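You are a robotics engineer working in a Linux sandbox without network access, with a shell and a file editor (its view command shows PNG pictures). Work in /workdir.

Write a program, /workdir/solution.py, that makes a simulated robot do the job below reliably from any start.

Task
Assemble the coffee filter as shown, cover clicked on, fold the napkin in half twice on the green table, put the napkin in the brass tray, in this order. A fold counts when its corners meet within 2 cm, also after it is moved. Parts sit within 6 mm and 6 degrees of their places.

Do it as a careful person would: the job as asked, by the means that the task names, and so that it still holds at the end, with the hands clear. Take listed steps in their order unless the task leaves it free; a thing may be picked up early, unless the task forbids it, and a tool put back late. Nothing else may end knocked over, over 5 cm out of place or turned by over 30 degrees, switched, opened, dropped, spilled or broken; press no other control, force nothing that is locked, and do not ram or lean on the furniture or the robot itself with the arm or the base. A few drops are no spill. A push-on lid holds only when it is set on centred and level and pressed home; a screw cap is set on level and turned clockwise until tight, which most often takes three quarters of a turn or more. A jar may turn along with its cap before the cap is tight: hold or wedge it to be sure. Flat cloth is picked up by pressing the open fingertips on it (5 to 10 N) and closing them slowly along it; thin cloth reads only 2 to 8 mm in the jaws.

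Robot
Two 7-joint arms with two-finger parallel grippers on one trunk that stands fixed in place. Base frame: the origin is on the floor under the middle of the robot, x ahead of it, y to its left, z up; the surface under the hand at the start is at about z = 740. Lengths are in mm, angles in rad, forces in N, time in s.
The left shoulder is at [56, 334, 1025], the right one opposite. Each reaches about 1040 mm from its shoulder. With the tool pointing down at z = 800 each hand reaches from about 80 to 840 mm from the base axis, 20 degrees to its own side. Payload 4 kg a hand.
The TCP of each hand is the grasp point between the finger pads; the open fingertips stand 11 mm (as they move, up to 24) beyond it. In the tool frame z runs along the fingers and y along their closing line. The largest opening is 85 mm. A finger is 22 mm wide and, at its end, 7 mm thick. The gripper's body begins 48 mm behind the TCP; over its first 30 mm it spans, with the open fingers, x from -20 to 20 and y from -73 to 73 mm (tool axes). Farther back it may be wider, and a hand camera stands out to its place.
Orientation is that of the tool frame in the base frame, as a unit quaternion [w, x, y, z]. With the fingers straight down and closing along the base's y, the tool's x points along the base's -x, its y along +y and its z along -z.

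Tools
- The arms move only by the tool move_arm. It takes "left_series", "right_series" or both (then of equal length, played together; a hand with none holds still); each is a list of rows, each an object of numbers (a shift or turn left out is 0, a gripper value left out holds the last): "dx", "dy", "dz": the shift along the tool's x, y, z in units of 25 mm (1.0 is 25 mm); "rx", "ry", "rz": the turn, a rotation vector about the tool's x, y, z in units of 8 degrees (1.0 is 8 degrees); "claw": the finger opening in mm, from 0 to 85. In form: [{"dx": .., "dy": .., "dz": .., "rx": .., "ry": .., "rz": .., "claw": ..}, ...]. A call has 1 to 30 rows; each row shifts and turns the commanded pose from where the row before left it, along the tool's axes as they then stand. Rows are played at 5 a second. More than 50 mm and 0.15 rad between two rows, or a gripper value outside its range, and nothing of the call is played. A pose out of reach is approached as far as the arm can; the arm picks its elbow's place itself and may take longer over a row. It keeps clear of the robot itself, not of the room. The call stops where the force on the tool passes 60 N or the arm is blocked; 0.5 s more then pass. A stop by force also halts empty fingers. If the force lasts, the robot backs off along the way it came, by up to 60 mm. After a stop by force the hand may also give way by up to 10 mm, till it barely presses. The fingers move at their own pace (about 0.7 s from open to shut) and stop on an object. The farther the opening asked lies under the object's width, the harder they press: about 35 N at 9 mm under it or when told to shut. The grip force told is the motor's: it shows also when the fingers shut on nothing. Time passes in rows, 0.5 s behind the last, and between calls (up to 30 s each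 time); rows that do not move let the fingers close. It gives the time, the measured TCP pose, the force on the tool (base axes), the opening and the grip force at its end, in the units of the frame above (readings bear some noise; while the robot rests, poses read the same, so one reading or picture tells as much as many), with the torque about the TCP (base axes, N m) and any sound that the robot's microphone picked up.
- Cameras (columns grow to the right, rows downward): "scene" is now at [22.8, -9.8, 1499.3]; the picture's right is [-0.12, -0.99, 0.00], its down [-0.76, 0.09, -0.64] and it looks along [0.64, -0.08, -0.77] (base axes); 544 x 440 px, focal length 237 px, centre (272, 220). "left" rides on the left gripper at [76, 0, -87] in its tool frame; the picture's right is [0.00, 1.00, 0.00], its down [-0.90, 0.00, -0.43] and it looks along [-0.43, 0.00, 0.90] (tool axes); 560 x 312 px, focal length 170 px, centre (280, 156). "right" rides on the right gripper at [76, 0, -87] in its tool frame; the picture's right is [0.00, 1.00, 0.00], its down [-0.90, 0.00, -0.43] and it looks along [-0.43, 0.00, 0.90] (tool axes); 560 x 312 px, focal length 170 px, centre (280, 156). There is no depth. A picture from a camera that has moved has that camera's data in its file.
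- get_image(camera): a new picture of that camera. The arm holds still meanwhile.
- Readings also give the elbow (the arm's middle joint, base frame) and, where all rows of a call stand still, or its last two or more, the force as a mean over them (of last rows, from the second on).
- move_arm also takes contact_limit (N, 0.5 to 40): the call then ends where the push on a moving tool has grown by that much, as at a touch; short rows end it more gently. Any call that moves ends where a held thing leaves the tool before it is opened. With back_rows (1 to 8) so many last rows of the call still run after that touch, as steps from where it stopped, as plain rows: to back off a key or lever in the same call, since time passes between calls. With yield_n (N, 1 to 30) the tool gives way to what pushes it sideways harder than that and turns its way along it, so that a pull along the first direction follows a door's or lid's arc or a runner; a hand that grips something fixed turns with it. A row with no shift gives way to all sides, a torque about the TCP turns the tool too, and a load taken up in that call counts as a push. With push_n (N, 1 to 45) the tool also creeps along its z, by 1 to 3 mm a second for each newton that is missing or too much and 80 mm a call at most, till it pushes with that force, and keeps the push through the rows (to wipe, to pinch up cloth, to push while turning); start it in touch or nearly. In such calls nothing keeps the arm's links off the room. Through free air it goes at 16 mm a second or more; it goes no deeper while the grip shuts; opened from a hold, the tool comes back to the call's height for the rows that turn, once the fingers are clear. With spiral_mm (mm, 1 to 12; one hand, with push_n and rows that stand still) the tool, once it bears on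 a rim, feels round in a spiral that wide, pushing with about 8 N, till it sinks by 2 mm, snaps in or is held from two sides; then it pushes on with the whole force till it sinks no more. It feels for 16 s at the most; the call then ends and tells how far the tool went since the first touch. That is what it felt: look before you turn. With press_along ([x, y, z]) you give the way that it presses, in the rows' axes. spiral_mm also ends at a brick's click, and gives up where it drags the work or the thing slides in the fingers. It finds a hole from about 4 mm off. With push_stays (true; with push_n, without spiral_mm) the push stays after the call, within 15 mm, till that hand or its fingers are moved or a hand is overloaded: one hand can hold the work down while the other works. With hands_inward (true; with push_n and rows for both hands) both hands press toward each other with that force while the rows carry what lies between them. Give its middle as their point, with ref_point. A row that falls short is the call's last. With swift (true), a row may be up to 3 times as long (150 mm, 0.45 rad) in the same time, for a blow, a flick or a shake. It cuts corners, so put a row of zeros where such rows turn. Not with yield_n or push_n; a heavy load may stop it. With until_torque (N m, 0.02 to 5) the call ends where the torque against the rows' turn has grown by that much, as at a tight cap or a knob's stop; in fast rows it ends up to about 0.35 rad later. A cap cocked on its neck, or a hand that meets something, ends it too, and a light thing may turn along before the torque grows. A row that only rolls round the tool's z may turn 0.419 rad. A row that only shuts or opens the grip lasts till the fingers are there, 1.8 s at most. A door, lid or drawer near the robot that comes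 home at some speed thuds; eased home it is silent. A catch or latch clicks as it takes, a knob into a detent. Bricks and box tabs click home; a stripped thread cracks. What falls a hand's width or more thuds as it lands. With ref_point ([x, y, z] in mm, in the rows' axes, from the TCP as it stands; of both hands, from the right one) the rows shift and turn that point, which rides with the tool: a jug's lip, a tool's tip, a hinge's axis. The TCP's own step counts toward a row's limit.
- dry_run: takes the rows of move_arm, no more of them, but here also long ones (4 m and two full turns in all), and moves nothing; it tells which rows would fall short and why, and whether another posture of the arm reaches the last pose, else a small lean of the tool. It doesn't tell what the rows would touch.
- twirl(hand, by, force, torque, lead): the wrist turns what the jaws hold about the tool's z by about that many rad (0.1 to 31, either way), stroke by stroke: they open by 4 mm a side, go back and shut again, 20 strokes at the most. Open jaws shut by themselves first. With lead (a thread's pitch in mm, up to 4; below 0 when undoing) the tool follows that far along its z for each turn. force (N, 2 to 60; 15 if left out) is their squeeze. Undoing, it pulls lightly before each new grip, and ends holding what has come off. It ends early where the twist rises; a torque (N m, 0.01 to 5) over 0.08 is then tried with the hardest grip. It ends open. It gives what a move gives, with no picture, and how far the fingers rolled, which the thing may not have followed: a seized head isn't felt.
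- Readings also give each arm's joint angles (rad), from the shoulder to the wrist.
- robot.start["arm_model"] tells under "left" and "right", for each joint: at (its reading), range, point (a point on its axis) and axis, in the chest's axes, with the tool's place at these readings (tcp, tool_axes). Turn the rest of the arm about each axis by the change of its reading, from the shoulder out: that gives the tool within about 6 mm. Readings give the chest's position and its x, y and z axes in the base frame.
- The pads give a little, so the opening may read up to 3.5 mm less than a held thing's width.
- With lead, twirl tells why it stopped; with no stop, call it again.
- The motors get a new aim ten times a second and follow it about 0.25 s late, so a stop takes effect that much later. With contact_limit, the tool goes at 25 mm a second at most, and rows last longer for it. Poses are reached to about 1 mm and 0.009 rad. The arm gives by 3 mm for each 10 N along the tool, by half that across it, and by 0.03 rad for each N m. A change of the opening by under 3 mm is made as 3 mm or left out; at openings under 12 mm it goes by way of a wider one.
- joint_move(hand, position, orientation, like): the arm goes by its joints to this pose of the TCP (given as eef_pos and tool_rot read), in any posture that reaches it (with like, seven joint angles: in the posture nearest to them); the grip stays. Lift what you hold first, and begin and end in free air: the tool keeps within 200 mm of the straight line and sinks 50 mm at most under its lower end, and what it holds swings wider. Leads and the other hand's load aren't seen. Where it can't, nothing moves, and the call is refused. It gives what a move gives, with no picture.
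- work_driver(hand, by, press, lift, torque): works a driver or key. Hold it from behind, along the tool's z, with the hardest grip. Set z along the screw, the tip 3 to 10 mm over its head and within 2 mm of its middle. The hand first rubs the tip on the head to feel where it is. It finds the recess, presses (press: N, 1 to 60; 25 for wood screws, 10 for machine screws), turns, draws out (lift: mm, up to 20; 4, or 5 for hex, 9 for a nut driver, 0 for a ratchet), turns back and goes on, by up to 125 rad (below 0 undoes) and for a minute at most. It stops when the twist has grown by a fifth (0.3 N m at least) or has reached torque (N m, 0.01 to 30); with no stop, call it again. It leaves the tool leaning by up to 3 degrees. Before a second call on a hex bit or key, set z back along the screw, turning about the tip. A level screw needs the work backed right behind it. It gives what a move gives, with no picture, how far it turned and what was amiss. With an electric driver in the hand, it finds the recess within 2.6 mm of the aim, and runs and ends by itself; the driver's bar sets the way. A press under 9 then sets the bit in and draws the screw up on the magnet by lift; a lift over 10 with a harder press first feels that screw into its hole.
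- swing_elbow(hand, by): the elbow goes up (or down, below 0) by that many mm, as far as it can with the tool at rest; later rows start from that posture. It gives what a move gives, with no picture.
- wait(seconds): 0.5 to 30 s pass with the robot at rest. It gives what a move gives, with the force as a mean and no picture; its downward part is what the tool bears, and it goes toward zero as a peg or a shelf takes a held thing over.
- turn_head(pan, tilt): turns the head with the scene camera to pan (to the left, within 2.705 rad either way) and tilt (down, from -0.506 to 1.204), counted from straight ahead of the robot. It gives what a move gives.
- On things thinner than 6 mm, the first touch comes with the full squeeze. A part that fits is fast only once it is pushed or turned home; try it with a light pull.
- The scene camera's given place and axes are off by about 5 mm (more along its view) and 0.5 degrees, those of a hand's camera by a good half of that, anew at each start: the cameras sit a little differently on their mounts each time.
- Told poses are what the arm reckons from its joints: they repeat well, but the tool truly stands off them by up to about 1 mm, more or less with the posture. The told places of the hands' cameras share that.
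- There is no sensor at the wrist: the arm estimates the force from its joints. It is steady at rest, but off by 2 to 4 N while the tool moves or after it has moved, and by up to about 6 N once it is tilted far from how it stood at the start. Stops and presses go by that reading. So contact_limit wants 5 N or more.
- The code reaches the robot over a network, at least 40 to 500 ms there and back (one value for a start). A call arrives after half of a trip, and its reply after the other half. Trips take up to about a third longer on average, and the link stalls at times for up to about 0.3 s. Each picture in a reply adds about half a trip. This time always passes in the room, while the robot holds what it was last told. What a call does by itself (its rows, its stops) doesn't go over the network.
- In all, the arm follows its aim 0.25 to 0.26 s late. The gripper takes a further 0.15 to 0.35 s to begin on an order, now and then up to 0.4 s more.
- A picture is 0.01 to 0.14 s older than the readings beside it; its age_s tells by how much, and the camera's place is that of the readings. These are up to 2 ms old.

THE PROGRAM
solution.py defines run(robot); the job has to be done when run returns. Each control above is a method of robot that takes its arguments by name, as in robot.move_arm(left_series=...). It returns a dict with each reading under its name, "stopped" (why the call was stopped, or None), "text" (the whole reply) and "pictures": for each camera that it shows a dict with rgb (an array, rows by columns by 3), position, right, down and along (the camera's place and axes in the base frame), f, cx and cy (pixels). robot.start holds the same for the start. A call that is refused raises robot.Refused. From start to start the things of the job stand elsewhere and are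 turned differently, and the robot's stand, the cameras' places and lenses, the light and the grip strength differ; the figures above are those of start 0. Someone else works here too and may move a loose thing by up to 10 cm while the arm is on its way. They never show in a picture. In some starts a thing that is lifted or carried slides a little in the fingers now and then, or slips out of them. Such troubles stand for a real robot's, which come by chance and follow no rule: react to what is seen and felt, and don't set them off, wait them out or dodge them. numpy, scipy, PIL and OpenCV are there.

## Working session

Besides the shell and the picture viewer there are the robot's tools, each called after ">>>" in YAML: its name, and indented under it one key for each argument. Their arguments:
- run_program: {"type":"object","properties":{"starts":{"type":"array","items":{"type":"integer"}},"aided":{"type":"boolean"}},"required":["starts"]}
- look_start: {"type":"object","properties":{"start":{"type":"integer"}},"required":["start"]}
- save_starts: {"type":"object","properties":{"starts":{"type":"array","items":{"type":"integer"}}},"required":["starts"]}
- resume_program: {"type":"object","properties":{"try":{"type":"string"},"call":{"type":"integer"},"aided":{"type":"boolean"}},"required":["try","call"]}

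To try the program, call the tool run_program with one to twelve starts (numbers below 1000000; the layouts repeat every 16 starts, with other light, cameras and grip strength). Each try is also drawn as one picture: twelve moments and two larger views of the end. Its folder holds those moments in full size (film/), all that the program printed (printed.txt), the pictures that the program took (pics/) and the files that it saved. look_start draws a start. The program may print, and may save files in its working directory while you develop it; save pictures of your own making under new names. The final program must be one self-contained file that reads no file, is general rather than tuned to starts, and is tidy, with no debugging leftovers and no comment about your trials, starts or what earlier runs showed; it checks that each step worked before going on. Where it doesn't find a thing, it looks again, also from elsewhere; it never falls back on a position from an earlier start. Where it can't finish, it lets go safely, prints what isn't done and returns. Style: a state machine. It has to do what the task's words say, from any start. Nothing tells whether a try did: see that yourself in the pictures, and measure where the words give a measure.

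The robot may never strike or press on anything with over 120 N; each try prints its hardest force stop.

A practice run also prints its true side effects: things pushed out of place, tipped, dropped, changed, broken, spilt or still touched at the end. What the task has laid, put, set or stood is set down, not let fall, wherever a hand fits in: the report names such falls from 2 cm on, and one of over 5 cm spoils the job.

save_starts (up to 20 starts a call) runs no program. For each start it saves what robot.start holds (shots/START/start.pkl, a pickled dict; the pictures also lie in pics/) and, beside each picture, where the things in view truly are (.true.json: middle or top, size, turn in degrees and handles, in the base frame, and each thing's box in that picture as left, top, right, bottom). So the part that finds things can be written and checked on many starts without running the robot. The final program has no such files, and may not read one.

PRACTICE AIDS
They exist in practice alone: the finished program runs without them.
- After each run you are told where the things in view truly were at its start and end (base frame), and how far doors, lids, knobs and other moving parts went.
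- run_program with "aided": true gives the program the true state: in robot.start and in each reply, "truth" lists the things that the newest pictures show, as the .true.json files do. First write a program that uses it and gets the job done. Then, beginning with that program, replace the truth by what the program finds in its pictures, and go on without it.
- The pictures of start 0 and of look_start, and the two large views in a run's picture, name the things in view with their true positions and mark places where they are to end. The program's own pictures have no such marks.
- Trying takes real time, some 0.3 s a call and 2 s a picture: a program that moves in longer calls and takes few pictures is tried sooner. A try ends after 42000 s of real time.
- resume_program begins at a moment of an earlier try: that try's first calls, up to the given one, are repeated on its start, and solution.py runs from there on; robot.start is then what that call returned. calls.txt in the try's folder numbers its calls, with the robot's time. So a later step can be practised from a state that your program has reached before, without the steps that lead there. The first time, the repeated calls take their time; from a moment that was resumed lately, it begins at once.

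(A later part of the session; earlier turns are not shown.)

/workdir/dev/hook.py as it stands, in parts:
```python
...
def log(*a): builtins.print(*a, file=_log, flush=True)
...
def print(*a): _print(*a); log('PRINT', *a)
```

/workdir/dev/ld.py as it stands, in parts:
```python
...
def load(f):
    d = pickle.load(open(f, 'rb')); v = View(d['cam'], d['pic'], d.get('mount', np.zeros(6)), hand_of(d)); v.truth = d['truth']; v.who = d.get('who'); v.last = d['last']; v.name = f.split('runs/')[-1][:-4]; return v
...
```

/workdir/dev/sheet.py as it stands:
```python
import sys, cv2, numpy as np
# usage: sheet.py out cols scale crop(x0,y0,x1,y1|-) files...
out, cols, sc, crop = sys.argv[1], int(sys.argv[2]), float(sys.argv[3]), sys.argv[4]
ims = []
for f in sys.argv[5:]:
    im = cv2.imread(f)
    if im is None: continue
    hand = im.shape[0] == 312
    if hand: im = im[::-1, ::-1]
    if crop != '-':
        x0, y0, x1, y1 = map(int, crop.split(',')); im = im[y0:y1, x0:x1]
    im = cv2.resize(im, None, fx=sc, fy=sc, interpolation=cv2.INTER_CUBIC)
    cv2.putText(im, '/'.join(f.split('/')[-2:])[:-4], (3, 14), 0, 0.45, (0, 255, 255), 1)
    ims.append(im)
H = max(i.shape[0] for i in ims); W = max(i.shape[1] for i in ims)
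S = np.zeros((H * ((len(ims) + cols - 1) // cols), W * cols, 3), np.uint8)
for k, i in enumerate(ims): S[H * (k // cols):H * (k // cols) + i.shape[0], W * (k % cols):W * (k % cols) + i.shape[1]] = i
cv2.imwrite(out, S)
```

```bash
cd /workdir; for s in 16 18 25; do echo == $s; grep -B4 "PRINT.*slipped" runs/066_start$s/log.txt | grep -E "^#|\|" | grep -v PIC | cut -c1-190; done; grep -h -A1 "^in hand" runs/066_start*/log.txt runs/061*/log.txt | grep -v '^--' | paste - - | awk '{$1="";$2=""; print}' | tr -d '[]' | awk '{printf "%s %s %s %s|%s %s %s %s %s; ", $1,$2,$3,$4,$6,$7,$8,$9,$10} NR%3==0{print ""}' | head -70
```

```text
== 16
#145 move_arm 282.2 go:697 stack_part:931  l [605.9, 150.6, 837.7] F[0.3, -0.2, -0.9] w0.3 g2.1
    | stopped in row 5 (left hand): the held thing left the tool; the commanded pose is now the measured one
== 18
#23 move_arm 43.4 go:696 stack_part:931  l [612.3, 515.3, 848.4] F[0.1, 0.4, -0.4] w54.0 g37.7
#24 move_arm 45.1 go:697 stack_part:931  l [567.2, 307.4, 848.3] F[0.0, 0.4, 1.0] w17.6 g1.7
    | stopped in row 6 (left hand): the held thing left the tool; the commanded pose is now the measured one
== 25
#19 move_arm 41.5 grip:887 fetch_part:920 {'contact_limit': 10} l [634.0, 467.4, 789.2] F[0.0, 0.1, 1.1] w78.4 g0.0
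#20 move_arm 43.5 grip:889 fetch_part:920  l [633.8, 467.6, 789.1] F[-0.3, 0.3, 0.9] w53.2 g38.5
#21 move_arm 45.3 grip:895 fetch_part:920  l [633.2, 467.5, 837.3] F[-0.5, 1.4, -1.6] w33.6 g1.5
    | stopped in row 3 (left hand): the held thing left the tool; the commanded pose is now the measured one
#48 move_arm 93.0 grip:887 fetch_part:920 {'contact_limit': 10} l [384.9, 355.0, 792.2] F[-1.2, -0.8, -0.8] w78.7 g0.0
#49 move_arm 95.2 grip:889 fetch_part:920  l [385.1, 355.0, 792.6] F[-1.4, -1.1, -0.5] w53.5 g38.3
#50 move_arm 96.9 grip:895 fetch_part:920  l [385.0, 354.6, 840.5] F[-0.2, -1.4, 0.2] w31.6 g1.7
    | stopped in row 3 (left hand): the held thing left the tool; the commanded pose is now the measured one
#65 move_arm 122.5 go:697 stack_part:931  l [592.6, 263.6, 867.8] F[0.2, 2.3, -0.3] w4.5 g1.4
    | stopped in row 6 (left hand): the held thing left the tool; the commanded pose is now the measured one
-1.5 -5.3 0. 0.9|pot -2.1 0.4 20.7 0; -1.1 -4.1 -1.2 0.91|pot -1.2 -0.4 19.3 0; -1.9 -6.1 -2.4 0.91|pot -1.1 0.2 20.2 0; 
-1.2 -3.8 -1.2 0.87|pot -0.6 0.1 21.8 0; -1.5 -5.3 -1.2 0.9|pot -0.2 0.5 21.7 0; -1.1 -3.7 -1.2 0.89|pot 0.1 0.3 21.9 0; 
-3. -6. -2.4 0.92|pot -1.4 2. 22.2 0; -1.6 -3.1 0. 0.87|pot -2.6 -0.1 22. 0; -2.3 -6.1 -1.2 0.91|pot -2.3 1. 22.3 0; 
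-1.1 -3.3 0. 0.87|pot -2.1 -0.1 21.4 0; -3. -6.8 -2.4 0.87|pot -3.3 1.5 21.6 0; 0.4 -1.1 0. 0.85|pot -1. -0.3 20.5 0; 
0.4 0. 0. 0.88|pot 0.1 -0.6 18.5 0; 0. -0.4 0. 0.91|pot 0. -0.3 18.2 0; -0.4 0. 0. 0.88|chamber 0.3 -1. 19. 0; 
-0.8 -1.6 0. 0.9|chamber -0.2 -1. 19.3 0; 0. 0.4 0. 0.8|plunger -1.6 -0.5 27.3 0; 0.4 1.2 -2.8 0.82|plunger -1.2 0.1 27.4 0; 
0. -0.8 0. 0.88|cover -1.8 -0.8 25.5 0; -0.4 -0.4 0. 0.78|cover -2.2 0.1 25.1 0; 0.1 -3.3 1.2 0.88|pot 2.3 0.6 19.4 0; 
0.8 -0.3 0. 0.83|pot 0.6 0.6 18.8 0; 0. 1.1 0. 0.83|pot -0.6 0.1 18.9 0; -1.9 -2.6 0. 0.85|chamber 0.6 0.7 19. 0; 
-1.1 -0.7 1.2 0.88|chamber -0.6 0.3 18.5 0; 0.8 1.6 0. 0.74|plunger 0.8 1.1 28.1 0; 0. 0.4 0. 0.89|plunger -0.7 0.6 28.1 0; 
-0.4 -0.8 0. 0.84|cover 0.9 0.6 25.3 0; -0.4 0.7 0. 0.84|cover 0.3 1.1 24.4 0; 0.8 -0.7 1.2 0.82|pot -0.5 0.1 19.4 0; 
0.4 -1.5 0. 0.86|pot 0. -0.1 19.4 0; 0. -1.9 0. 0.8|chamber -0.7 -0.2 18.8 0; 0.8 -2.2 0. 0.91|chamber -0.7 -0. 19.9 0; 
0.3 -0.1 0. 0.83|plunger -1.5 -0.1 27.2 0; -0.4 -0.4 0. 0.83|plunger -1.1 0.2 26.7 0; -1.5 -3. 0. 0.83|cover -1.4 0.2 25.7 0; 
-1.1 -1.1 0. 0.84|cover -1.4 0.1 25.1 0; 0.8 0. 0. 0.86|pot -1. 0.1 19.1 0; 0. 0.4 0. 0.85|pot -1.5 -0.7 19.2 0; 
0. 0. 1.2 0.83|chamber -0.6 0.3 19.6 0; 0. 0. 0. 0.91|chamber 0. -0.4 19.8 0; 0. 0. 0. 0.73|plunger -1.4 -0.5 27.9 0; 
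0. 0.4 0. 0.78|plunger -1.2 -0.5 27. 0; 0. 0. 0. 0.86|cover -1.2 -0.7 25.9 0; -0.7 -0.3 0. 0.79|cover -1.5 0.1 25.3 0; 
0.4 0. 0. 0.85|pot 1.1 -0.2 18.8 0; 0. 0.8 1.2 0.84|pot 0. 0.8 18.9 0; -1.5 -1.9 0. 0.87|chamber 0.1 0.5 19.1 0; 
0. -0.8 0. 0.88|chamber -0.2 -0. 19.4 0; 1.1 2.2 0. 0.75|plunger 1.6 -0.2 27.6 0; 0. 0. 0. 0.84|plunger 1.1 0.2 28.3 0; 
0.8 -0.3 0. 0.91|cover 1.4 -0.2 25.2 0; -0.4 0.3 0. 0.84|cover -0.3 -0.2 25. 0; 0.4 -0.7 0. 0.89|pot 0.1 0.1 17.9 0; 
0.4 0. 0. 0.87|pot 0. -0. 17.5 0; 0. -0.4 1.2 0.89|chamber -1.6 -0.6 19.4 0; 0. -0.4 1.2 0.86|chamber -0.4 -0.4 20.5 0; 
0. -0.4 0. 0.89|chamber -1.2 -0.5 20.4 0; 0. 0. 0. 0.73|plunger -0.5 -0.4 28.8 0; 0. 0. 0. 0.87|plunger -1. -0.6 28.1 0; 
-1.1 -2.2 0. 0.88|cover -1.8 -0.2 25.5 0; 0.4 -10.4 0. 0.89|cover -1.4 -0.3 25.3 0; 0.4 -1.1 0. 0.86|cover 0.2 -0.4 26.4 0; 
3. 0. -1.2 0.85|cover 0. -0.6 25.8 0; 0.7 -0.4 0. 0.83|pot 3.3 -0.7 16.9 0; 0.4 -1.1 0. 0.73|pot 2.7 0.3 18. 0; 
0. 0. 0. 0.86|chamber -0.5 -1.1 19.6 0; -0.4 -0.8 0. 0.87|chamber 1.3 -0.2 19.6 0; 1.2 1.2 0. 0.79|plunger 0.8 -1. 28.8 0; 
0.4 -0.4 0. 0.64|plunger 1.3 -0.3 27.9 0; 0. 0. 0. 0.87|cover 0.2 -1. 25.6 0; -0.7 0.8 0. 0.86|cover 0. -1.4 25.8 0; 
0.7 -0.4 0. 0.87|pot 1.1 -0.4 18.8 0; 0.7 -0.4 -1.2 0.91|pot 0.3 -0.3 19. 0; -0.8 0.3 0. 0.87|chamber 0.9 0.6 18.4 0; 
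0. 0. 0. 0.9|chamber 0.6 -0.1 19.2 0; 0. 0. 0. 0.8|plunger 0.6 0.7 27.6 0; 0. -0.8 0. 0.84|plunger 0.5 0.6 27. 0; 
-1.5 -1.1 0. 0.91|cover -0.4 0.3 25. 0; -0.4 1.4 0. 0.83|cover 0.1 -0.4 24.7 0; 0. 0. 0. 0.86|pot -3.1 0.2 22.9 0; 
-3. -3.8 -2.4 0.92|pot -2.7 0.1 22.5 0; -0.4 -0.4 0. 0.85|pot -2.9 0. 22.8 0; -0.4 -0.8 0. 0.83|pot -2.6 0.2 22.3 0; 
0. -0.4 0. 0.84|chamber -1.2 -0.5 19. 0; 0. 0. 0. 0.92|chamber -1.1 -0.3 18.8 0; 0.8 3.1 -2.8 0.84|plunger -0.7 0. 28.1 0; 
1.9 2.7 -1.6 0.83|plunger -0.1 0.3 28. 0; -0.4 0.3 0. 0.79|cover -0.2 0.4 24.7 0; -0.4 0.7 0. 0.68|cover -0.1 -0. 25.5 0; 
0.4 -0.7 0. 0.87|pot 0. 0.4 19.5 0; 0.7 -0.8 0. 0.86|pot 0.4 -0. 19.7 0; -1.1 -1.9 0. 0.84|chamber -0.2 0.6 20.3 0; 
-1.2 -0.1 0. 0.91|chamber -1.7 -0.7 19. 0; 0. -0.4 0. 0.81|plunger -1.5 -0.6 27.3 0; 0. 0. 0. 0.8|plunger -1.2 -0.2 26.9 0; 
0. 0.8 0. 0.92|cover -1. 0.3 24.4 0; 0. 0. 0. 0.8|cover -1.4 -0.4 24.6 0; 0.4 -1.5 1.2 0.87|pot 1.6 -0.1 18.5 0; 
0.4 -1.5 1.2 0.88|pot 2.1 0.6 18.5 0; -0.4 -1.5 0. 0.87|chamber -0.3 0.1 18.4 0; -0.3 -1.1 0. 0.86|chamber -0.2 0.6 18.9 0; 
0. 0. 0. 0.83|plunger 0.6 -0.4 28.9 0; 1.1 -0.8 0. 0.84|plunger 1.9 -0.5 29.2 0; -0.4 -0.4 0. 0.97|cover 0.4 0. 24.7 0; 
-1.1 -2.2 0. 0.93|cover 0.4 -0.1 24.5 0; 0. -1.1 0. 0.86|pot -0.2 0.3 19.1 0; 0.4 -1.1 0. 0.87|pot -0.7 -0.5 19.7 0; 
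-0.4 -0.8 0. 0.85|chamber 0.1 0.6 18.1 0; 0.4 -0.7 0. 0.89|chamber -0.4 0.3 19. 0; 0. 0. 0. 0.78|plunger -1.5 -0.4 26.7 0; 
0. 0. 0. 0.82|plunger -1.4 -0.2 25.9 0; -0.4 -0.8 0. 0.89|cover -0.6 -0. 25.1 0; 0. 0.4 0. 0.81|cover -0.1 -0.5 24.8 0; 
0.4 -1.1 1.2 0.87|pot 1.8 0.2 18. 0; 0.1 -1.8 1.2 0.84|pot 2. -0.1 18.1 0; 0. -1.8 1.2 0.86|chamber 1.8 -0. 19.9 0; 
0. -1.9 0. 0.87|chamber 2. -0.1 18.6 0; 1.9 3.8 -2.8 0.83|plunger 1.3 1.1 28.3 0; 1.5 3. -5.2 0.72|plunger 0.3 1. 28.6 0; 
0. 0. 0. 0.78|plunger 0.7 0.6 27.5 0; 0.4 -0.3 0. 0.7|plunger 1.1 0.1 28. 0; -0.4 -0.8 0. 0.73|cover 0.4 0.8 24.8 0; 
1.5 -9. 4. 0.75|cover 0.8 0.7 24.8 0; 0. -0.8 0. 0.91|cover 0.2 -0.9 25.8 0; 0. 0.4 0. 0.86|cover 0.2 -0.6 25.8 0; 
0. -2.3 0. 0.89|pot -0.8 -0.1 20.2 0; 0.4 -0.7 1.2 0.85|pot -1.1 0.3 19.6 0; 0. -1.1 0. 0.84|chamber -0.9 -0.2 19.8 0; 
0. -1.5 0. 0.89|chamber -0.9 0. 19.9 0; 0. -0.4 0. 0.81|plunger -0.8 0.3 28. 0; 0. 0. 0. 0.8|plunger -0.4 0.1 27.1 0; 
0. 1.5 -1.2 0.89|cover 0.4 0. 25.4 0; -0.8 -3.1 0. 0.79|cover -0.1 0.3 25.7 0; 0.7 -0.8 0. 0.8|pot -0.1 0.1 18.6 0; 
0. 0. 0. 0.83|pot -1.4 -0.1 17.9 0; 0. -0.4 1.2 0.79|chamber -1. 0.6 18.9 0; -1.1 0.4 0. 0.88|chamber -2.4 -0.2 18.7 0; 
0.4 0. 0. 0.8|plunger -0.3 0.7 28. 0; 0. 2.3 -2.4 0.91|plunger -0.6 -0.1 27.2 0; 0.4 0. 0. 0.88|cover 0.2 -0. 24.5 0; 
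1.5 -1.1 -4. 0.88|cover -0.9 -0.5 25.2 0; 0.4 0. 0. 0.87|cover 0.2 0.5 25.2 0; 3.7 0.3 -2.4 0.9|cover 0. -0.2 25.5 0; 
0. 0. 0. 0.88|cover 0.6 0.3 26. 0; 3.4 2.7 0. 0.89|cover 0.6 0.1 26.2 0; -0.4 -0.8 0. 0.89|pot -0.2 0.8 18.5 0; 
0. 0. 0. 0.93|pot 0.7 0.3 18.5 0; -0.4 -1.5 0. 0.89|chamber 0.9 -0.3 18.6 0; 0. 0. 0. 0.93|chamber -0. 0. 18.8 0; 
0.8 0.1 0. 0.87|plunger -0.3 -0.2 28.8 0; 0. 0. 0. 0.89|plunger -1.1 -0.1 27.8 0; -1.5 -3. 0. 0.9|cover 0.2 0.4 25.9 0; 
0. -9.4 0. 0.94|cover -0.2 0.3 25.4 0; -0.4 -1.2 0. 0.93|cover 0.6 0.3 24.5 0; -0.7 -3.3 0. 0.84|cover -0. -0.2 27.5 0; 
0.4 0. 0. 0.88|pot 1.8 0.2 18.3 0; 0. -0.4 0. 0.9|pot 0.9 -0.4 17.9 0; -0.8 0.3 0. 0.85|chamber 0.4 0.1 18.5 0; 
0. 0. 0. 0.88|chamber 0.5 -0.4 18.7 0; 0. 0. 0. 0.83|plunger 0.6 -0.4 28.1 0; 0. 0. 0. 0.82|plunger 1. 0.3 27.6 0; 
-0.4 0. 0. 0.92|cover 0.1 -0.3 25. 0; -1.1 -1.1 0. 0.78|cover 0.5 -0. 25.8 0; 1.5 1.5 0. 0.87|pot 0.7 0.1 19.3 0; 
0. 0.4 0. 0.85|pot -0. 0.3 19.5 0; 0. 0. 2.4 0.87|chamber 0. 0.1 18.8 0; 0.4 0. 0. 0.91|chamber 0.5 0.3 18.9 0; 
0. 1.1 0. 0.73|plunger 0.4 0.2 27.6 0; -0.4 1.5 0. 0.84|plunger -0.7 -0.2 27. 0; -0.4 0.7 0. 0.88|cover -0.9 -0.1 25.1 0; 
0. 1.9 0. 0.83|cover -1.5 0. 24.4 0; 
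```

View /workdir/runs/066_start27/film.png

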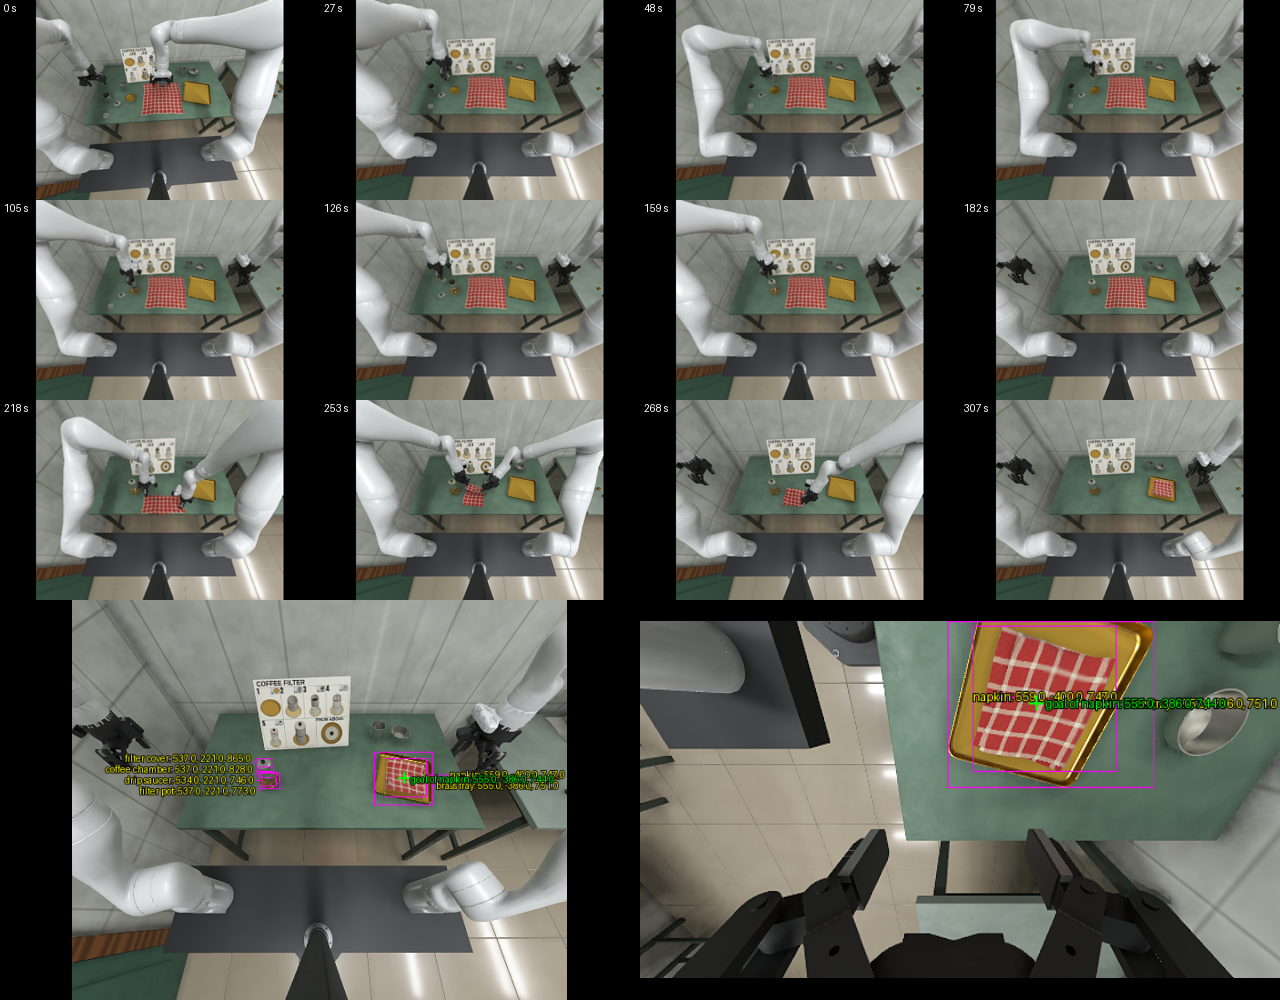

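```bash
cd /workdir; python - <<'P'
import pickle, numpy as np, glob
np.set_printoptions(precision=2, suppress=True, linewidth=200)
s = pickle.load(open('shots/3/start.pkl','rb'))
for h in ('left','right'):
    for j in s['arm_model'][h]['joints'] if 'joints' in s['arm_model'][h] else s['arm_model'][h].items(): print(h, j)
for r in ('066_start19','066_start29','066_start21','066_start27','066_start20'):
    print(r)
    for f in sorted(glob.glob(f'runs/{r}/p[0-9]*.pkl'))[:5]:
        d = pickle.load(open(f,'rb')); l = d['last']; print(' ', f[-8:-4], l['left_eef_pos'], l['left_joint angles'], l['left_elbow'], '|', l['right_joint angles'][:3])
J = {h: [] for h in ('left','right')}
for f in glob.glob('runs/06[0-6]*/p[0-9]*.pkl'):
    d = pickle.load(open(f,'rb'))
    for h in J: J[h].append(d['last'][h + '_joint angles'])
for h in J: print(h, np.percentile(J[h], [0, 2, 50, 98, 100], axis=0))
P
```

```text
left ('at', [0.43127, 0.36181, 0.88349, 1.5975, -0.28641, 1.31842, -2.64941])
left ('range', [[-3.05433, 3.05433], [-2.19911, 2.19911], [-3.05433, 3.05433], [0.03491, 2.53073], [-3.05433, 3.05433], [-2.04204, 2.04204], [-3.05433, 3.05433]])
left ('point', [[60.0, 330.0, -128.4], [62.2, 334.9, 0.0], [132.5, 309.5, 196.8], [202.7, 272.8, 391.8], [383.0, 362.7, 338.0], [473.5, 411.0, 311.6], [473.6, 410.9, 144.2]])
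left ('axis', [[0.0, 0.0, -1.0], [0.4181, 0.9084, 0.0], [0.3215, -0.148, 0.9353], [-0.3915, 0.8786, 0.2736], [0.8533, 0.4579, -0.2495], [-0.4728, 0.8811, -0.0001], [0.0002, 0.0, -1.0]])
left ('slides', [False, False, False, False, False, False, False])
left ('tcp', [473.6, 410.9, 2.1])
left ('tool_axes', [[-1.0, -0.0004, -0.0002], [-0.0004, 1.0, 0.0], [0.0002, 0.0, -1.0]])
right ('at', [0.75782, 0.40404, -0.05725, 1.5687, 0.02443, 1.16972, 2.32234])
right ('range', [[-3.05433, 3.05433], [-2.19911, 2.19911], [-3.05433, 3.05433], [0.03491, 2.53073], [-3.05433, 3.05433], [-2.04204, 2.04204], [-3.05433, 3.05433]])
right ('point', [[60.0, -330.0, -128.4], [63.7, -333.9, 0.0], [128.2, -281.7, 193.4], [183.6, -220.4, 387.0], [309.9, -75.7, 305.7], [376.3, -4.3, 264.4], [376.1, -4.2, 96.9]])
right ('axis', [[0.0, 0.0, 1.0], [-0.6874, 0.7263, 0.0], [-0.2856, -0.2703, -0.9195], [-0.7245, 0.6889, 0.0225], [-0.628, -0.6731, 0.3906], [-0.7312, 0.6822, 0.0], [0.0002, 0.0001, 1.0]])
right ('slides', [False, False, False, False, False, False, False])
right ('tcp', [376.1, -4.2, -45.1])
right ('tool_axes', [[-1.0, -0.0008, 0.0002], [-0.0008, 1.0, -0.0001], [-0.0002, -0.0001, -1.0]])
066_start19
  p004 [439.6, 560.0, 1009.1] [2.157, -0.391, 2.581, 1.559, 0.218, 1.255, -1.178] [160.8, 451.1, 1415.0] | [-0.159, 0.243, 0.258]
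  p006 [439.7, 560.0, 1009.0] [2.157, -0.391, 2.581, 1.559, 0.218, 1.255, -1.18] [161.0, 452.1, 1415.0] | [0.572, 0.819, 0.115]
  p010 [440.9, 559.8, 1012.5] [1.817, -0.599, 1.909, 1.566, 0.576, 1.384, -1.532] [130.0, 551.2, 1375.8] | [-0.162, 0.243, 0.257]
  p012 [440.9, 559.7, 1012.5] [1.817, -0.599, 1.909, 1.566, 0.576, 1.384, -1.532] [129.9, 551.9, 1376.2] | [0.578, 0.817, 0.129]
  p016 [439.1, 559.2, 1009.0] [1.82, -0.586, 1.939, 1.573, 0.552, 1.367, -1.515] [129.9, 546.9, 1378.8] | [-0.173, 0.243, 0.251]
066_start29
  p004 [440.3, 559.6, 1011.2] [2.171, -0.386, 2.606, 1.552, 0.199, 1.258, -1.157] [162.0, 448.8, 1416.0] | [-0.538, 0.258, -0.218]
  p006 [440.3, 559.6, 1011.1] [2.169, -0.387, 2.606, 1.552, 0.199, 1.26, -1.159] [162.0, 448.8, 1416.0] | [0.25, 0.798, -0.271]
  p010 [435.9, 558.8, 1007.7] [1.754, -0.75, 1.663, 1.588, 0.747, 1.489, -1.702] [124.0, 604.9, 1337.0] | [-0.55, 0.258, -0.232]
  p012 [435.9, 558.8, 1007.7] [1.754, -0.75, 1.663, 1.588, 0.745, 1.489, -1.702] [124.0, 604.9, 1337.0] | [0.239, 0.801, -0.281]
  p016 [432.9, 558.1, 1007.3] [1.749, -0.73, 1.686, 1.595, 0.723, 1.471, -1.691] [121.2, 599.0, 1343.0] | [-0.555, 0.258, -0.246]
066_start21
  p003 [440.4, 560.3, 1009.6] [-0.168, 0.379, 0.545, 1.553, -0.201, 1.265, -0.833] [214.9, 363.0, 1415.0] | [-0.037, 0.253, 0.417]
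  p005 [439.9, 560.0, 1009.5] [-0.168, 0.377, 0.545, 1.555, -0.201, 1.265, -0.833] [214.9, 363.0, 1415.0] | [0.515, 0.878, 0.265]
  p007 [628.8, 9.3, 940.7] [0.431, 0.953, -0.265, 0.705, 0.218, 1.501, 0.967] [372.8, 192.0, 1269.9] | [-0.075, 0.251, 0.365]
  p009 [629.3, 9.0, 940.8] [0.604, 0.948, 0.3, 0.702, -0.243, 1.52, -1.984] [345.0, 139.9, 1268.9] | [-0.077, 0.251, 0.365]
  p013 [603.3, 269.3, 981.4] [0.279, 0.618, 0.323, 1.22, -0.195, 1.33, -1.534] [298.1, 268.1, 1366.2] | [-0.077, 0.251, 0.365]
066_start27
  p003 [440.0, 559.7, 1010.7] [-0.239, 0.367, 0.438, 1.55, -0.159, 1.264, -0.867] [207.2, 371.9, 1416.8] | [-0.291, 0.244, 0.093]
  p005 [440.1, 559.7, 1010.7] [-0.239, 0.367, 0.438, 1.55, -0.159, 1.264, -0.867] [207.2, 371.9, 1416.8] | [0.396, 0.513, -0.073]
  p007 [488.1, -39.1, 939.8] [0.506, 0.73, -0.407, 1.192, 0.279, 1.276, 0.67] [306.9, 200.0, 1340.0] | [-0.288, 0.243, 0.098]
  p009 [488.6, -39.2, 940.7] [0.888, 0.696, 0.349, 1.218, -0.236, 1.262, -2.115] [235.9, 122.8, 1346.2] | [-0.288, 0.243, 0.098]
  p013 [502.5, 220.0, 981.0] [0.524, 0.415, 0.412, 1.574, -0.176, 1.187, -1.646] [212.0, 249.2, 1409.0] | [-0.288, 0.243, 0.098]
066_start20
  p003 [440.3, 560.0, 1009.0] [-0.044, 0.412, 0.738, 1.555, -0.284, 1.29, -0.745] [231.9, 345.1, 1408.9] | [-0.059, 0.251, 0.391]
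  p005 [440.3, 559.9, 1009.0] [-0.044, 0.412, 0.738, 1.555, -0.283, 1.29, -0.745] [231.9, 345.1, 1408.9] | [0.579, 0.709, 0.188]
  p007 [555.6, 17.3, 940.8] [0.499, 0.747, -0.127, 1.101, 0.091, 1.3, 0.953] [313.1, 197.9, 1333.9] | [-0.086, 0.25, 0.354]
  p009 [555.8, 17.6, 940.1] [0.853, 0.784, 0.625, 1.133, -0.438, 1.347, -1.85] [262.1, 109.0, 1320.1] | [-0.086, 0.248, 0.354]
  p013 [548.7, 276.9, 980.0] [0.508, 0.529, 0.658, 1.457, -0.339, 1.264, -1.382] [251.8, 230.9, 1386.1] | [-0.086, 0.248, 0.354]
left [[-0.76 -0.78 -1.11  0.54 -0.69  0.29 -2.35]
 [-0.52 -0.69 -0.81  0.66 -0.49  0.49 -2.12]
 [ 0.19  0.56  0.41  1.55 -0.2   1.18 -1.1 ]
 [ 1.8   1.09  1.88  2.26  0.78  1.53  1.68]
 [ 2.17  1.17  2.61  2.43  1.05  1.64  2.19]]
right [[-2.32 -1.13 -2.26  0.47 -2.56 -0.9  -0.55]
 [-0.9   0.24 -0.91  0.95 -1.4   0.35 -0.03]
 [ 0.    0.26  0.14  1.7  -0.1   1.21  1.96]
 [ 0.89  1.03  0.69  2.26  0.23  1.38  2.13]
 [ 1.37  1.43  0.78  2.52  0.53  1.87  2.15]]
```

```bash
cd /workdir; python - <<'P'
import glob, re, pickle, numpy as np
n = 0; tr = 0
for r in sorted(glob.glob('runs/06[0-36]_*')):
    L = open(r + '/log.txt').read().split('\n'); n += 1; ev = []
    part = None
    for i, l in enumerate(L):
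        if l.startswith('plan ') and l.split()[1] in ('pot', 'chamber', 'plunger', 'cover'): part = l.split()[1]
        if l.startswith('PRINT') and ('slipped' in l or 'slid' in l):
            m = [x for x in L[max(i-4,0):i] if x.startswith('#') and 'move_arm' in x][-1:]
            h = [x for x in L[i-2:i] if x.startswith('HELD')]
            nxt = [x for x in L[i:] if x.startswith('CMP survey ' + part)][:1]
            ev.append(f"{part}/{l.split()[1][:5]}/{'OUT' if 'slipped' in l else 'slid'}" + (' z%s' % m[0].split(']')[0].split()[-1] if 'slipped' in l else ' ' + ' '.join(h[0].split()[2:]) if h else '') + ' ->' + (nxt[0].split()[-1] if nxt else '?'))
    if ev: print(r[5:], '; '.join(ev[:8]))
print(n)
P
grep -n "Part\b\|^SAUCER\|^POT\|^CHAMBER\|^PLUNGER\|^COVER" src/30_find.py; sed -n 1,110p src/30_find.py
```

```text
060_start1 pot/stack/slid [-0. 0.3 23.9] 0 ->0; pot/fetch/OUT z835.5 ->0; pot/take_/OUT z834.7 ->0; pot/stack/OUT z835.7 ->0; pot/fetch/OUT z835.7 ->0
060_start4 cover/stack/slid [-1. 0.3 25.7] 0 ->0; cover/stack/OUT z903.9 ->0
060_start5 pot/stack/slid [-0.8 0.4 25.4] 0 ->0
061_start13 plunger/stack/slid [ 0.3 1. 28.6] 0 ->0; cover/stack/slid [ 0.8 0.7 24.8] 0 ->0; cover/take_/OUT z825.2 ->0
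061_start15 cover/stack/slid [-0.9 -0.5 25.2] 0 ->0; cover/stack/slid [ 0. -0.2 25.5] 0 ->0
061_start4 cover/stack/slid [-0.2 0.3 25.4] 0 ->0
062_start3 cover/stack/slid [-0.1 -0.3 25.1] 0 ->0
063_start12 cover/stack/slid [-1.6 -0.1 24.5] 0 ->0
063_start4 cover/stack/slid [-0.7 0.1 25.1] 0 ->0; cover/stack/slid [-0.3 -0.2 25.1] 0 ->0; cover/stack/OUT z867.8 ->0
066_start16 pot/fetch/slid [-2.1 0.4 20.7] 0 ->0; pot/stack/slid [-1.1 0.2 20.2] 0 ->0; pot/stack/slid [-0.2 0.5 21.7] 0 ->0; pot/stack/slid [-1.4 2. 22.2] 0 ->0; pot/stack/slid [-2.3 1. 22.3] 0 ->0; pot/stack/slid [-3.3 1.5 21.6] 0 ->0; pot/stack/OUT z837.7 ->90
066_start18 pot/stack/OUT z848.3 ->90
066_start25 pot/fetch/OUT z837.3 ->0; chamber/fetch/OUT z840.5 ->0; chamber/stack/OUT z867.8 ->0; cover/stack/slid [-1.4 -0.3 25.3] 0 ->0
35
7:Part = namedtuple('Part', 'name radius rim step height grip width seat')
8:SAUCER = Part('saucer', 43.5, 12, None, 12, None, None, 0)
9:POT = Part('pot', 26.7, 60, 49, 60, 48, 54, 3)
10:CHAMBER = Part('chamber', 26.4, 66, 8, 66, 52, 54, 55)
11:PLUNGER = Part('plunger', 23.2, 2.5, None, 32, 44, 12, 87)
12:COVER = Part('cover', 28.5, 9, None, 25, 38, 16, 113)


# ---------------------------------------------------------------- finding things

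# radius and rim: size and height of the circle seen from above; step: the height of a lower edge, if there is one;
# grip: the TCP's height over the foot when it is held; width: at that grip; seat: the foot's height in the finished filter
Part = namedtuple('Part', 'name radius rim step height grip width seat')
SAUCER = Part('saucer', 43.5, 12, None, 12, None, None, 0)
POT = Part('pot', 26.7, 60, 49, 60, 48, 54, 3)
CHAMBER = Part('chamber', 26.4, 66, 8, 66, 52, 54, 55)
PLUNGER = Part('plunger', 23.2, 2.5, None, 32, 44, 12, 87)
COVER = Part('cover', 28.5, 9, None, 25, 38, 16, 113)
PARTS = (SAUCER, POT, CHAMBER, PLUNGER, COVER)


def ring(inner, outer, cell):
    size = int(outer / cell) + 1
    distance = cell * np.hypot(*np.mgrid[-size:size + 1, -size:size + 1])
    kernel = ramp(distance, inner - cell / 2, inner + cell / 2) * ramp(distance, outer + cell / 2, outer - cell / 2)
    return (kernel / kernel.sum()).astype(np.float32)


def likeness(view, part, chart):
    """How much the colours at each place of a chart are those of this part, and how well that place is seen."""
    red, blue, light = np.moveaxis(view.sample(view.tints, chart.points), -1, 0)
    brass = ramp(blue, -0.3, -0.6) * ramp(red, 0.2, 0.35) * ramp(red, 1.0, 0.8)
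    other = ramp(red, 0.06, 0.14)
    own = brass if part is SAUCER else other * ramp(red, 0.8, 0.6) * (1 - brass)

    def mean(image, inner, outer):
        return cv2.filter2D(np.float32(image), -1, ring(inner, outer, chart.cell), borderType=cv2.BORDER_REPLICATE)

    score = mean(own, 28 if part is SAUCER else -9, part.radius - 2) * mean(own, part.radius - 7, part.radius - 1)
    score *= ramp(mean(1 - (brass if part is SAUCER else other), part.radius + 2, part.radius + 7), 0.1, 0.85)
    if part is not SAUCER:
        dark = mean(ramp(light, -0.45, -0.9), -9, part.radius - 3)
        higher = view.sample(view.tints[..., 2], chart.points + (COVER.height - 3 - part.rim) * Z * (part is COVER))
        knob = ramp(mean(higher, 12, 20) - mean(higher, -9, 5), 0.25, 0.7)
        score *= {CHAMBER: 0.2 + 0.8 * dark, COVER: 0.3 + 0.7 * knob}.get(part, 1 - 0.8 * dark)
    steepness = (view.place[2] - TABLE) / norm(chart.points - view.place)
    return score, ramp(mean(view.sample(view.clear, chart.points), -9, part.radius + 5), 0.9, 1) * steepness ** 3


def find_parts(views, parts, centre, half, taken=()):
    """Where these parts stand, away from the places taken; those that are not seen are left out."""
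    offers = []
    for part in parts:
        chart = Chart(centre, half + part.radius, 3, part.rim)
        scores, weights = np.swapaxes([likeness(view, part, chart) for view in views], 0, 1)
        score = (scores * weights).sum(0) / (0.08 + weights.sum(0))
        for i, j in np.argwhere((score == ndimage.maximum_filter(score, 11)) & (score > 0.2)):
            rims = [fit_rim(view, chart.points[i, j], part.radius, 4)[1] if weight else 0
                    for view, weight in zip(views, weights[:, i, j])]
            offers.append((score[i, j] ** 0.5 * np.average(rims, weights=weights[:, i, j]), part, at(chart.points[i, j], 0)))
    found = {}
    for merit, part, place in sorted(offers, key=lambda offer: -offer[0]):
        if merit > 0.45 and part not in found and all(norm(place - other) > 48 for other in [*taken, *found.values()]):
            found[part] = place
    find_parts.offers = offers
    return found


def rim_strength(view, centres, radius, axes=np.eye(3), arc=360):
    """How clearly an edge or a thin bright line runs along circles with these centres."""
    angles = np.radians(np.linspace(-arc / 2, arc / 2, 72, endpoint=False))
    spokes = np.outer(np.cos(angles), axes[:, 0]) + np.outer(np.sin(angles), axes[:, 1])
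    pixel = norm(centres.reshape(-1, 3)[0] - view.place) / view.focal
    inner, on, outer = (view.sample(view.levels, centres[..., None, :] + (radius + k * pixel) * spokes)
                        for k in (-1.3, 0, 1.3))
    tint = np.abs((outer - inner)[..., 0] - (outer - inner)[..., 1])
    ridge = np.maximum(2 * on - inner - outer, 0)[..., 1]
    seen = view.sample(view.clear, centres[..., None, :] + radius * spokes)
    strength = np.tanh(2 * (np.abs(outer - inner)[..., 1] + 3 * tint + ridge))
    return (strength * seen).sum(-1) / np.maximum(seen.sum(-1), 30)


def fit_rim(view, centre, radius, span=6.0):
    """The centre of the level circle that the picture shows near this one, and how clear it is."""
    for cell in (span / 10, span / 40):
        centres = Chart(centre, 10 * cell, cell, centre[2] - TABLE).points
        strength = rim_strength(view, centres, radius)
        centre = centres[np.unravel_index(np.argmax(strength), strength.shape)]
    return centre, strength.max()


def fit_held(view, part, foot, upright):
    """Where the held part's foot is and how far it has tipped (degrees), starting from the expected foot and axes."""
    best = np.zeros(3)
    fine = np.linspace(-1.6, 1.6, 9)
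    for asides, ups, tips in ((np.arange(-12, 13, 1.5), np.arange(-33, 4, 1.5), np.arange(-16, 17, 4)), (fine, fine, 1.5 * fine[::2])):
        slides = best[:2] + np.stack(np.meshgrid(asides, ups), -1).reshape(-1, 2)
        found = []
        for tip in best[2] + tips:
            axes = turn(view.hand.R[:, 1], tip) @ upright
            rims = foot + slides @ upright[:, ::2].T + part.rim * upright[:, 2]
            strength = rim_strength(view, rims, part.radius, axes)
            if part.step:
                lower = rim_strength(view, rims + (part.step - part.rim) * axes[:, 2], part.radius + 0.5, axes, 150)
                strength = (2 * strength + lower) / 3
            merit = strength - 0.1 * np.tanh(norm(slides * [2, 1]) / 20) - 0.1 * np.tanh(abs(tip) / 12)
            k = np.argmax(merit)
            found.append((merit[k], strength[k], *slides[k], tip))
        strength, *best = max(found)[1:]
    return np.array(best), strength


def edge_points(view, starts, way, length, inside):
    """Walking from each start along way: where the picture turns from one colour to the next, if it does."""
    steps = np.arange(0, length, 0.5)
    points = starts[:, None] + steps[:, None] * way
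```

```bash
cd /workdir; for s in 16 18; do grep -A22 "PRINT.*slipped" runs/066_start$s/log.txt | grep -E "PIC|CMP (survey|near) pot" | cut -c1-100; done; python - <<'P'
import pickle,glob
for s in (16,18):
    f=sorted(glob.glob(f'runs/066_start{s}/p[0-9]*.pkl'))[-1]; print(pickle.load(open(f,'rb'))['truth']['filter pot'])
P
python dev/sheet.py /tmp/s.png 3 1 - $(grep -A22 "PRINT.*slipped" runs/066_start16/log.txt | grep PIC | head -3 | sed 's/#\([0-9]*\).*/\1/' | xargs printf 'runs/066_start16/p%03d.png ') $(grep -A22 "PRINT.*slipped" runs/066_start18/log.txt | grep PIC | head -3 | sed 's/#\([0-9]*\).*/\1/' | xargs printf 'runs/066_start18/p%03d.png ')
```

```text
#150 PIC left take_stock:858 run:1358
#152 PIC left take_stock:858 run:1358
CMP survey pot [-19.8   2.1] [729.0, 805.0] 90
#155 PIC left fetch_part:912 run:1358
CMP near pot None [729.0, 805.0] 90
#29 PIC left take_stock:858 run:1358
#31 PIC left take_stock:858 run:1358
CMP survey pot [-9.8 -3.7] [739.0, 795.0] 90
#33 PIC left fetch_part:912 run:1358
CMP near pot None [739.0, 795.0] 90
#38 PIC left take_stock:858 run:1358
{'name': 'filter pot', 'centre': [777.0, 204.0, 767.0], 'size': [54.0, 54.0, 60.0], 'yaw': 135.0, 'tilt': 90, 'foot_top_z': [729.0, 805.0]}
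{'name': 'filter pot', 'centre': [560.0, 496.0, 767.0], 'size': [54.0, 54.0, 60.0], 'yaw': 25.0, 'tilt': 90, 'foot_top_z': [739.0, 795.0]}
```

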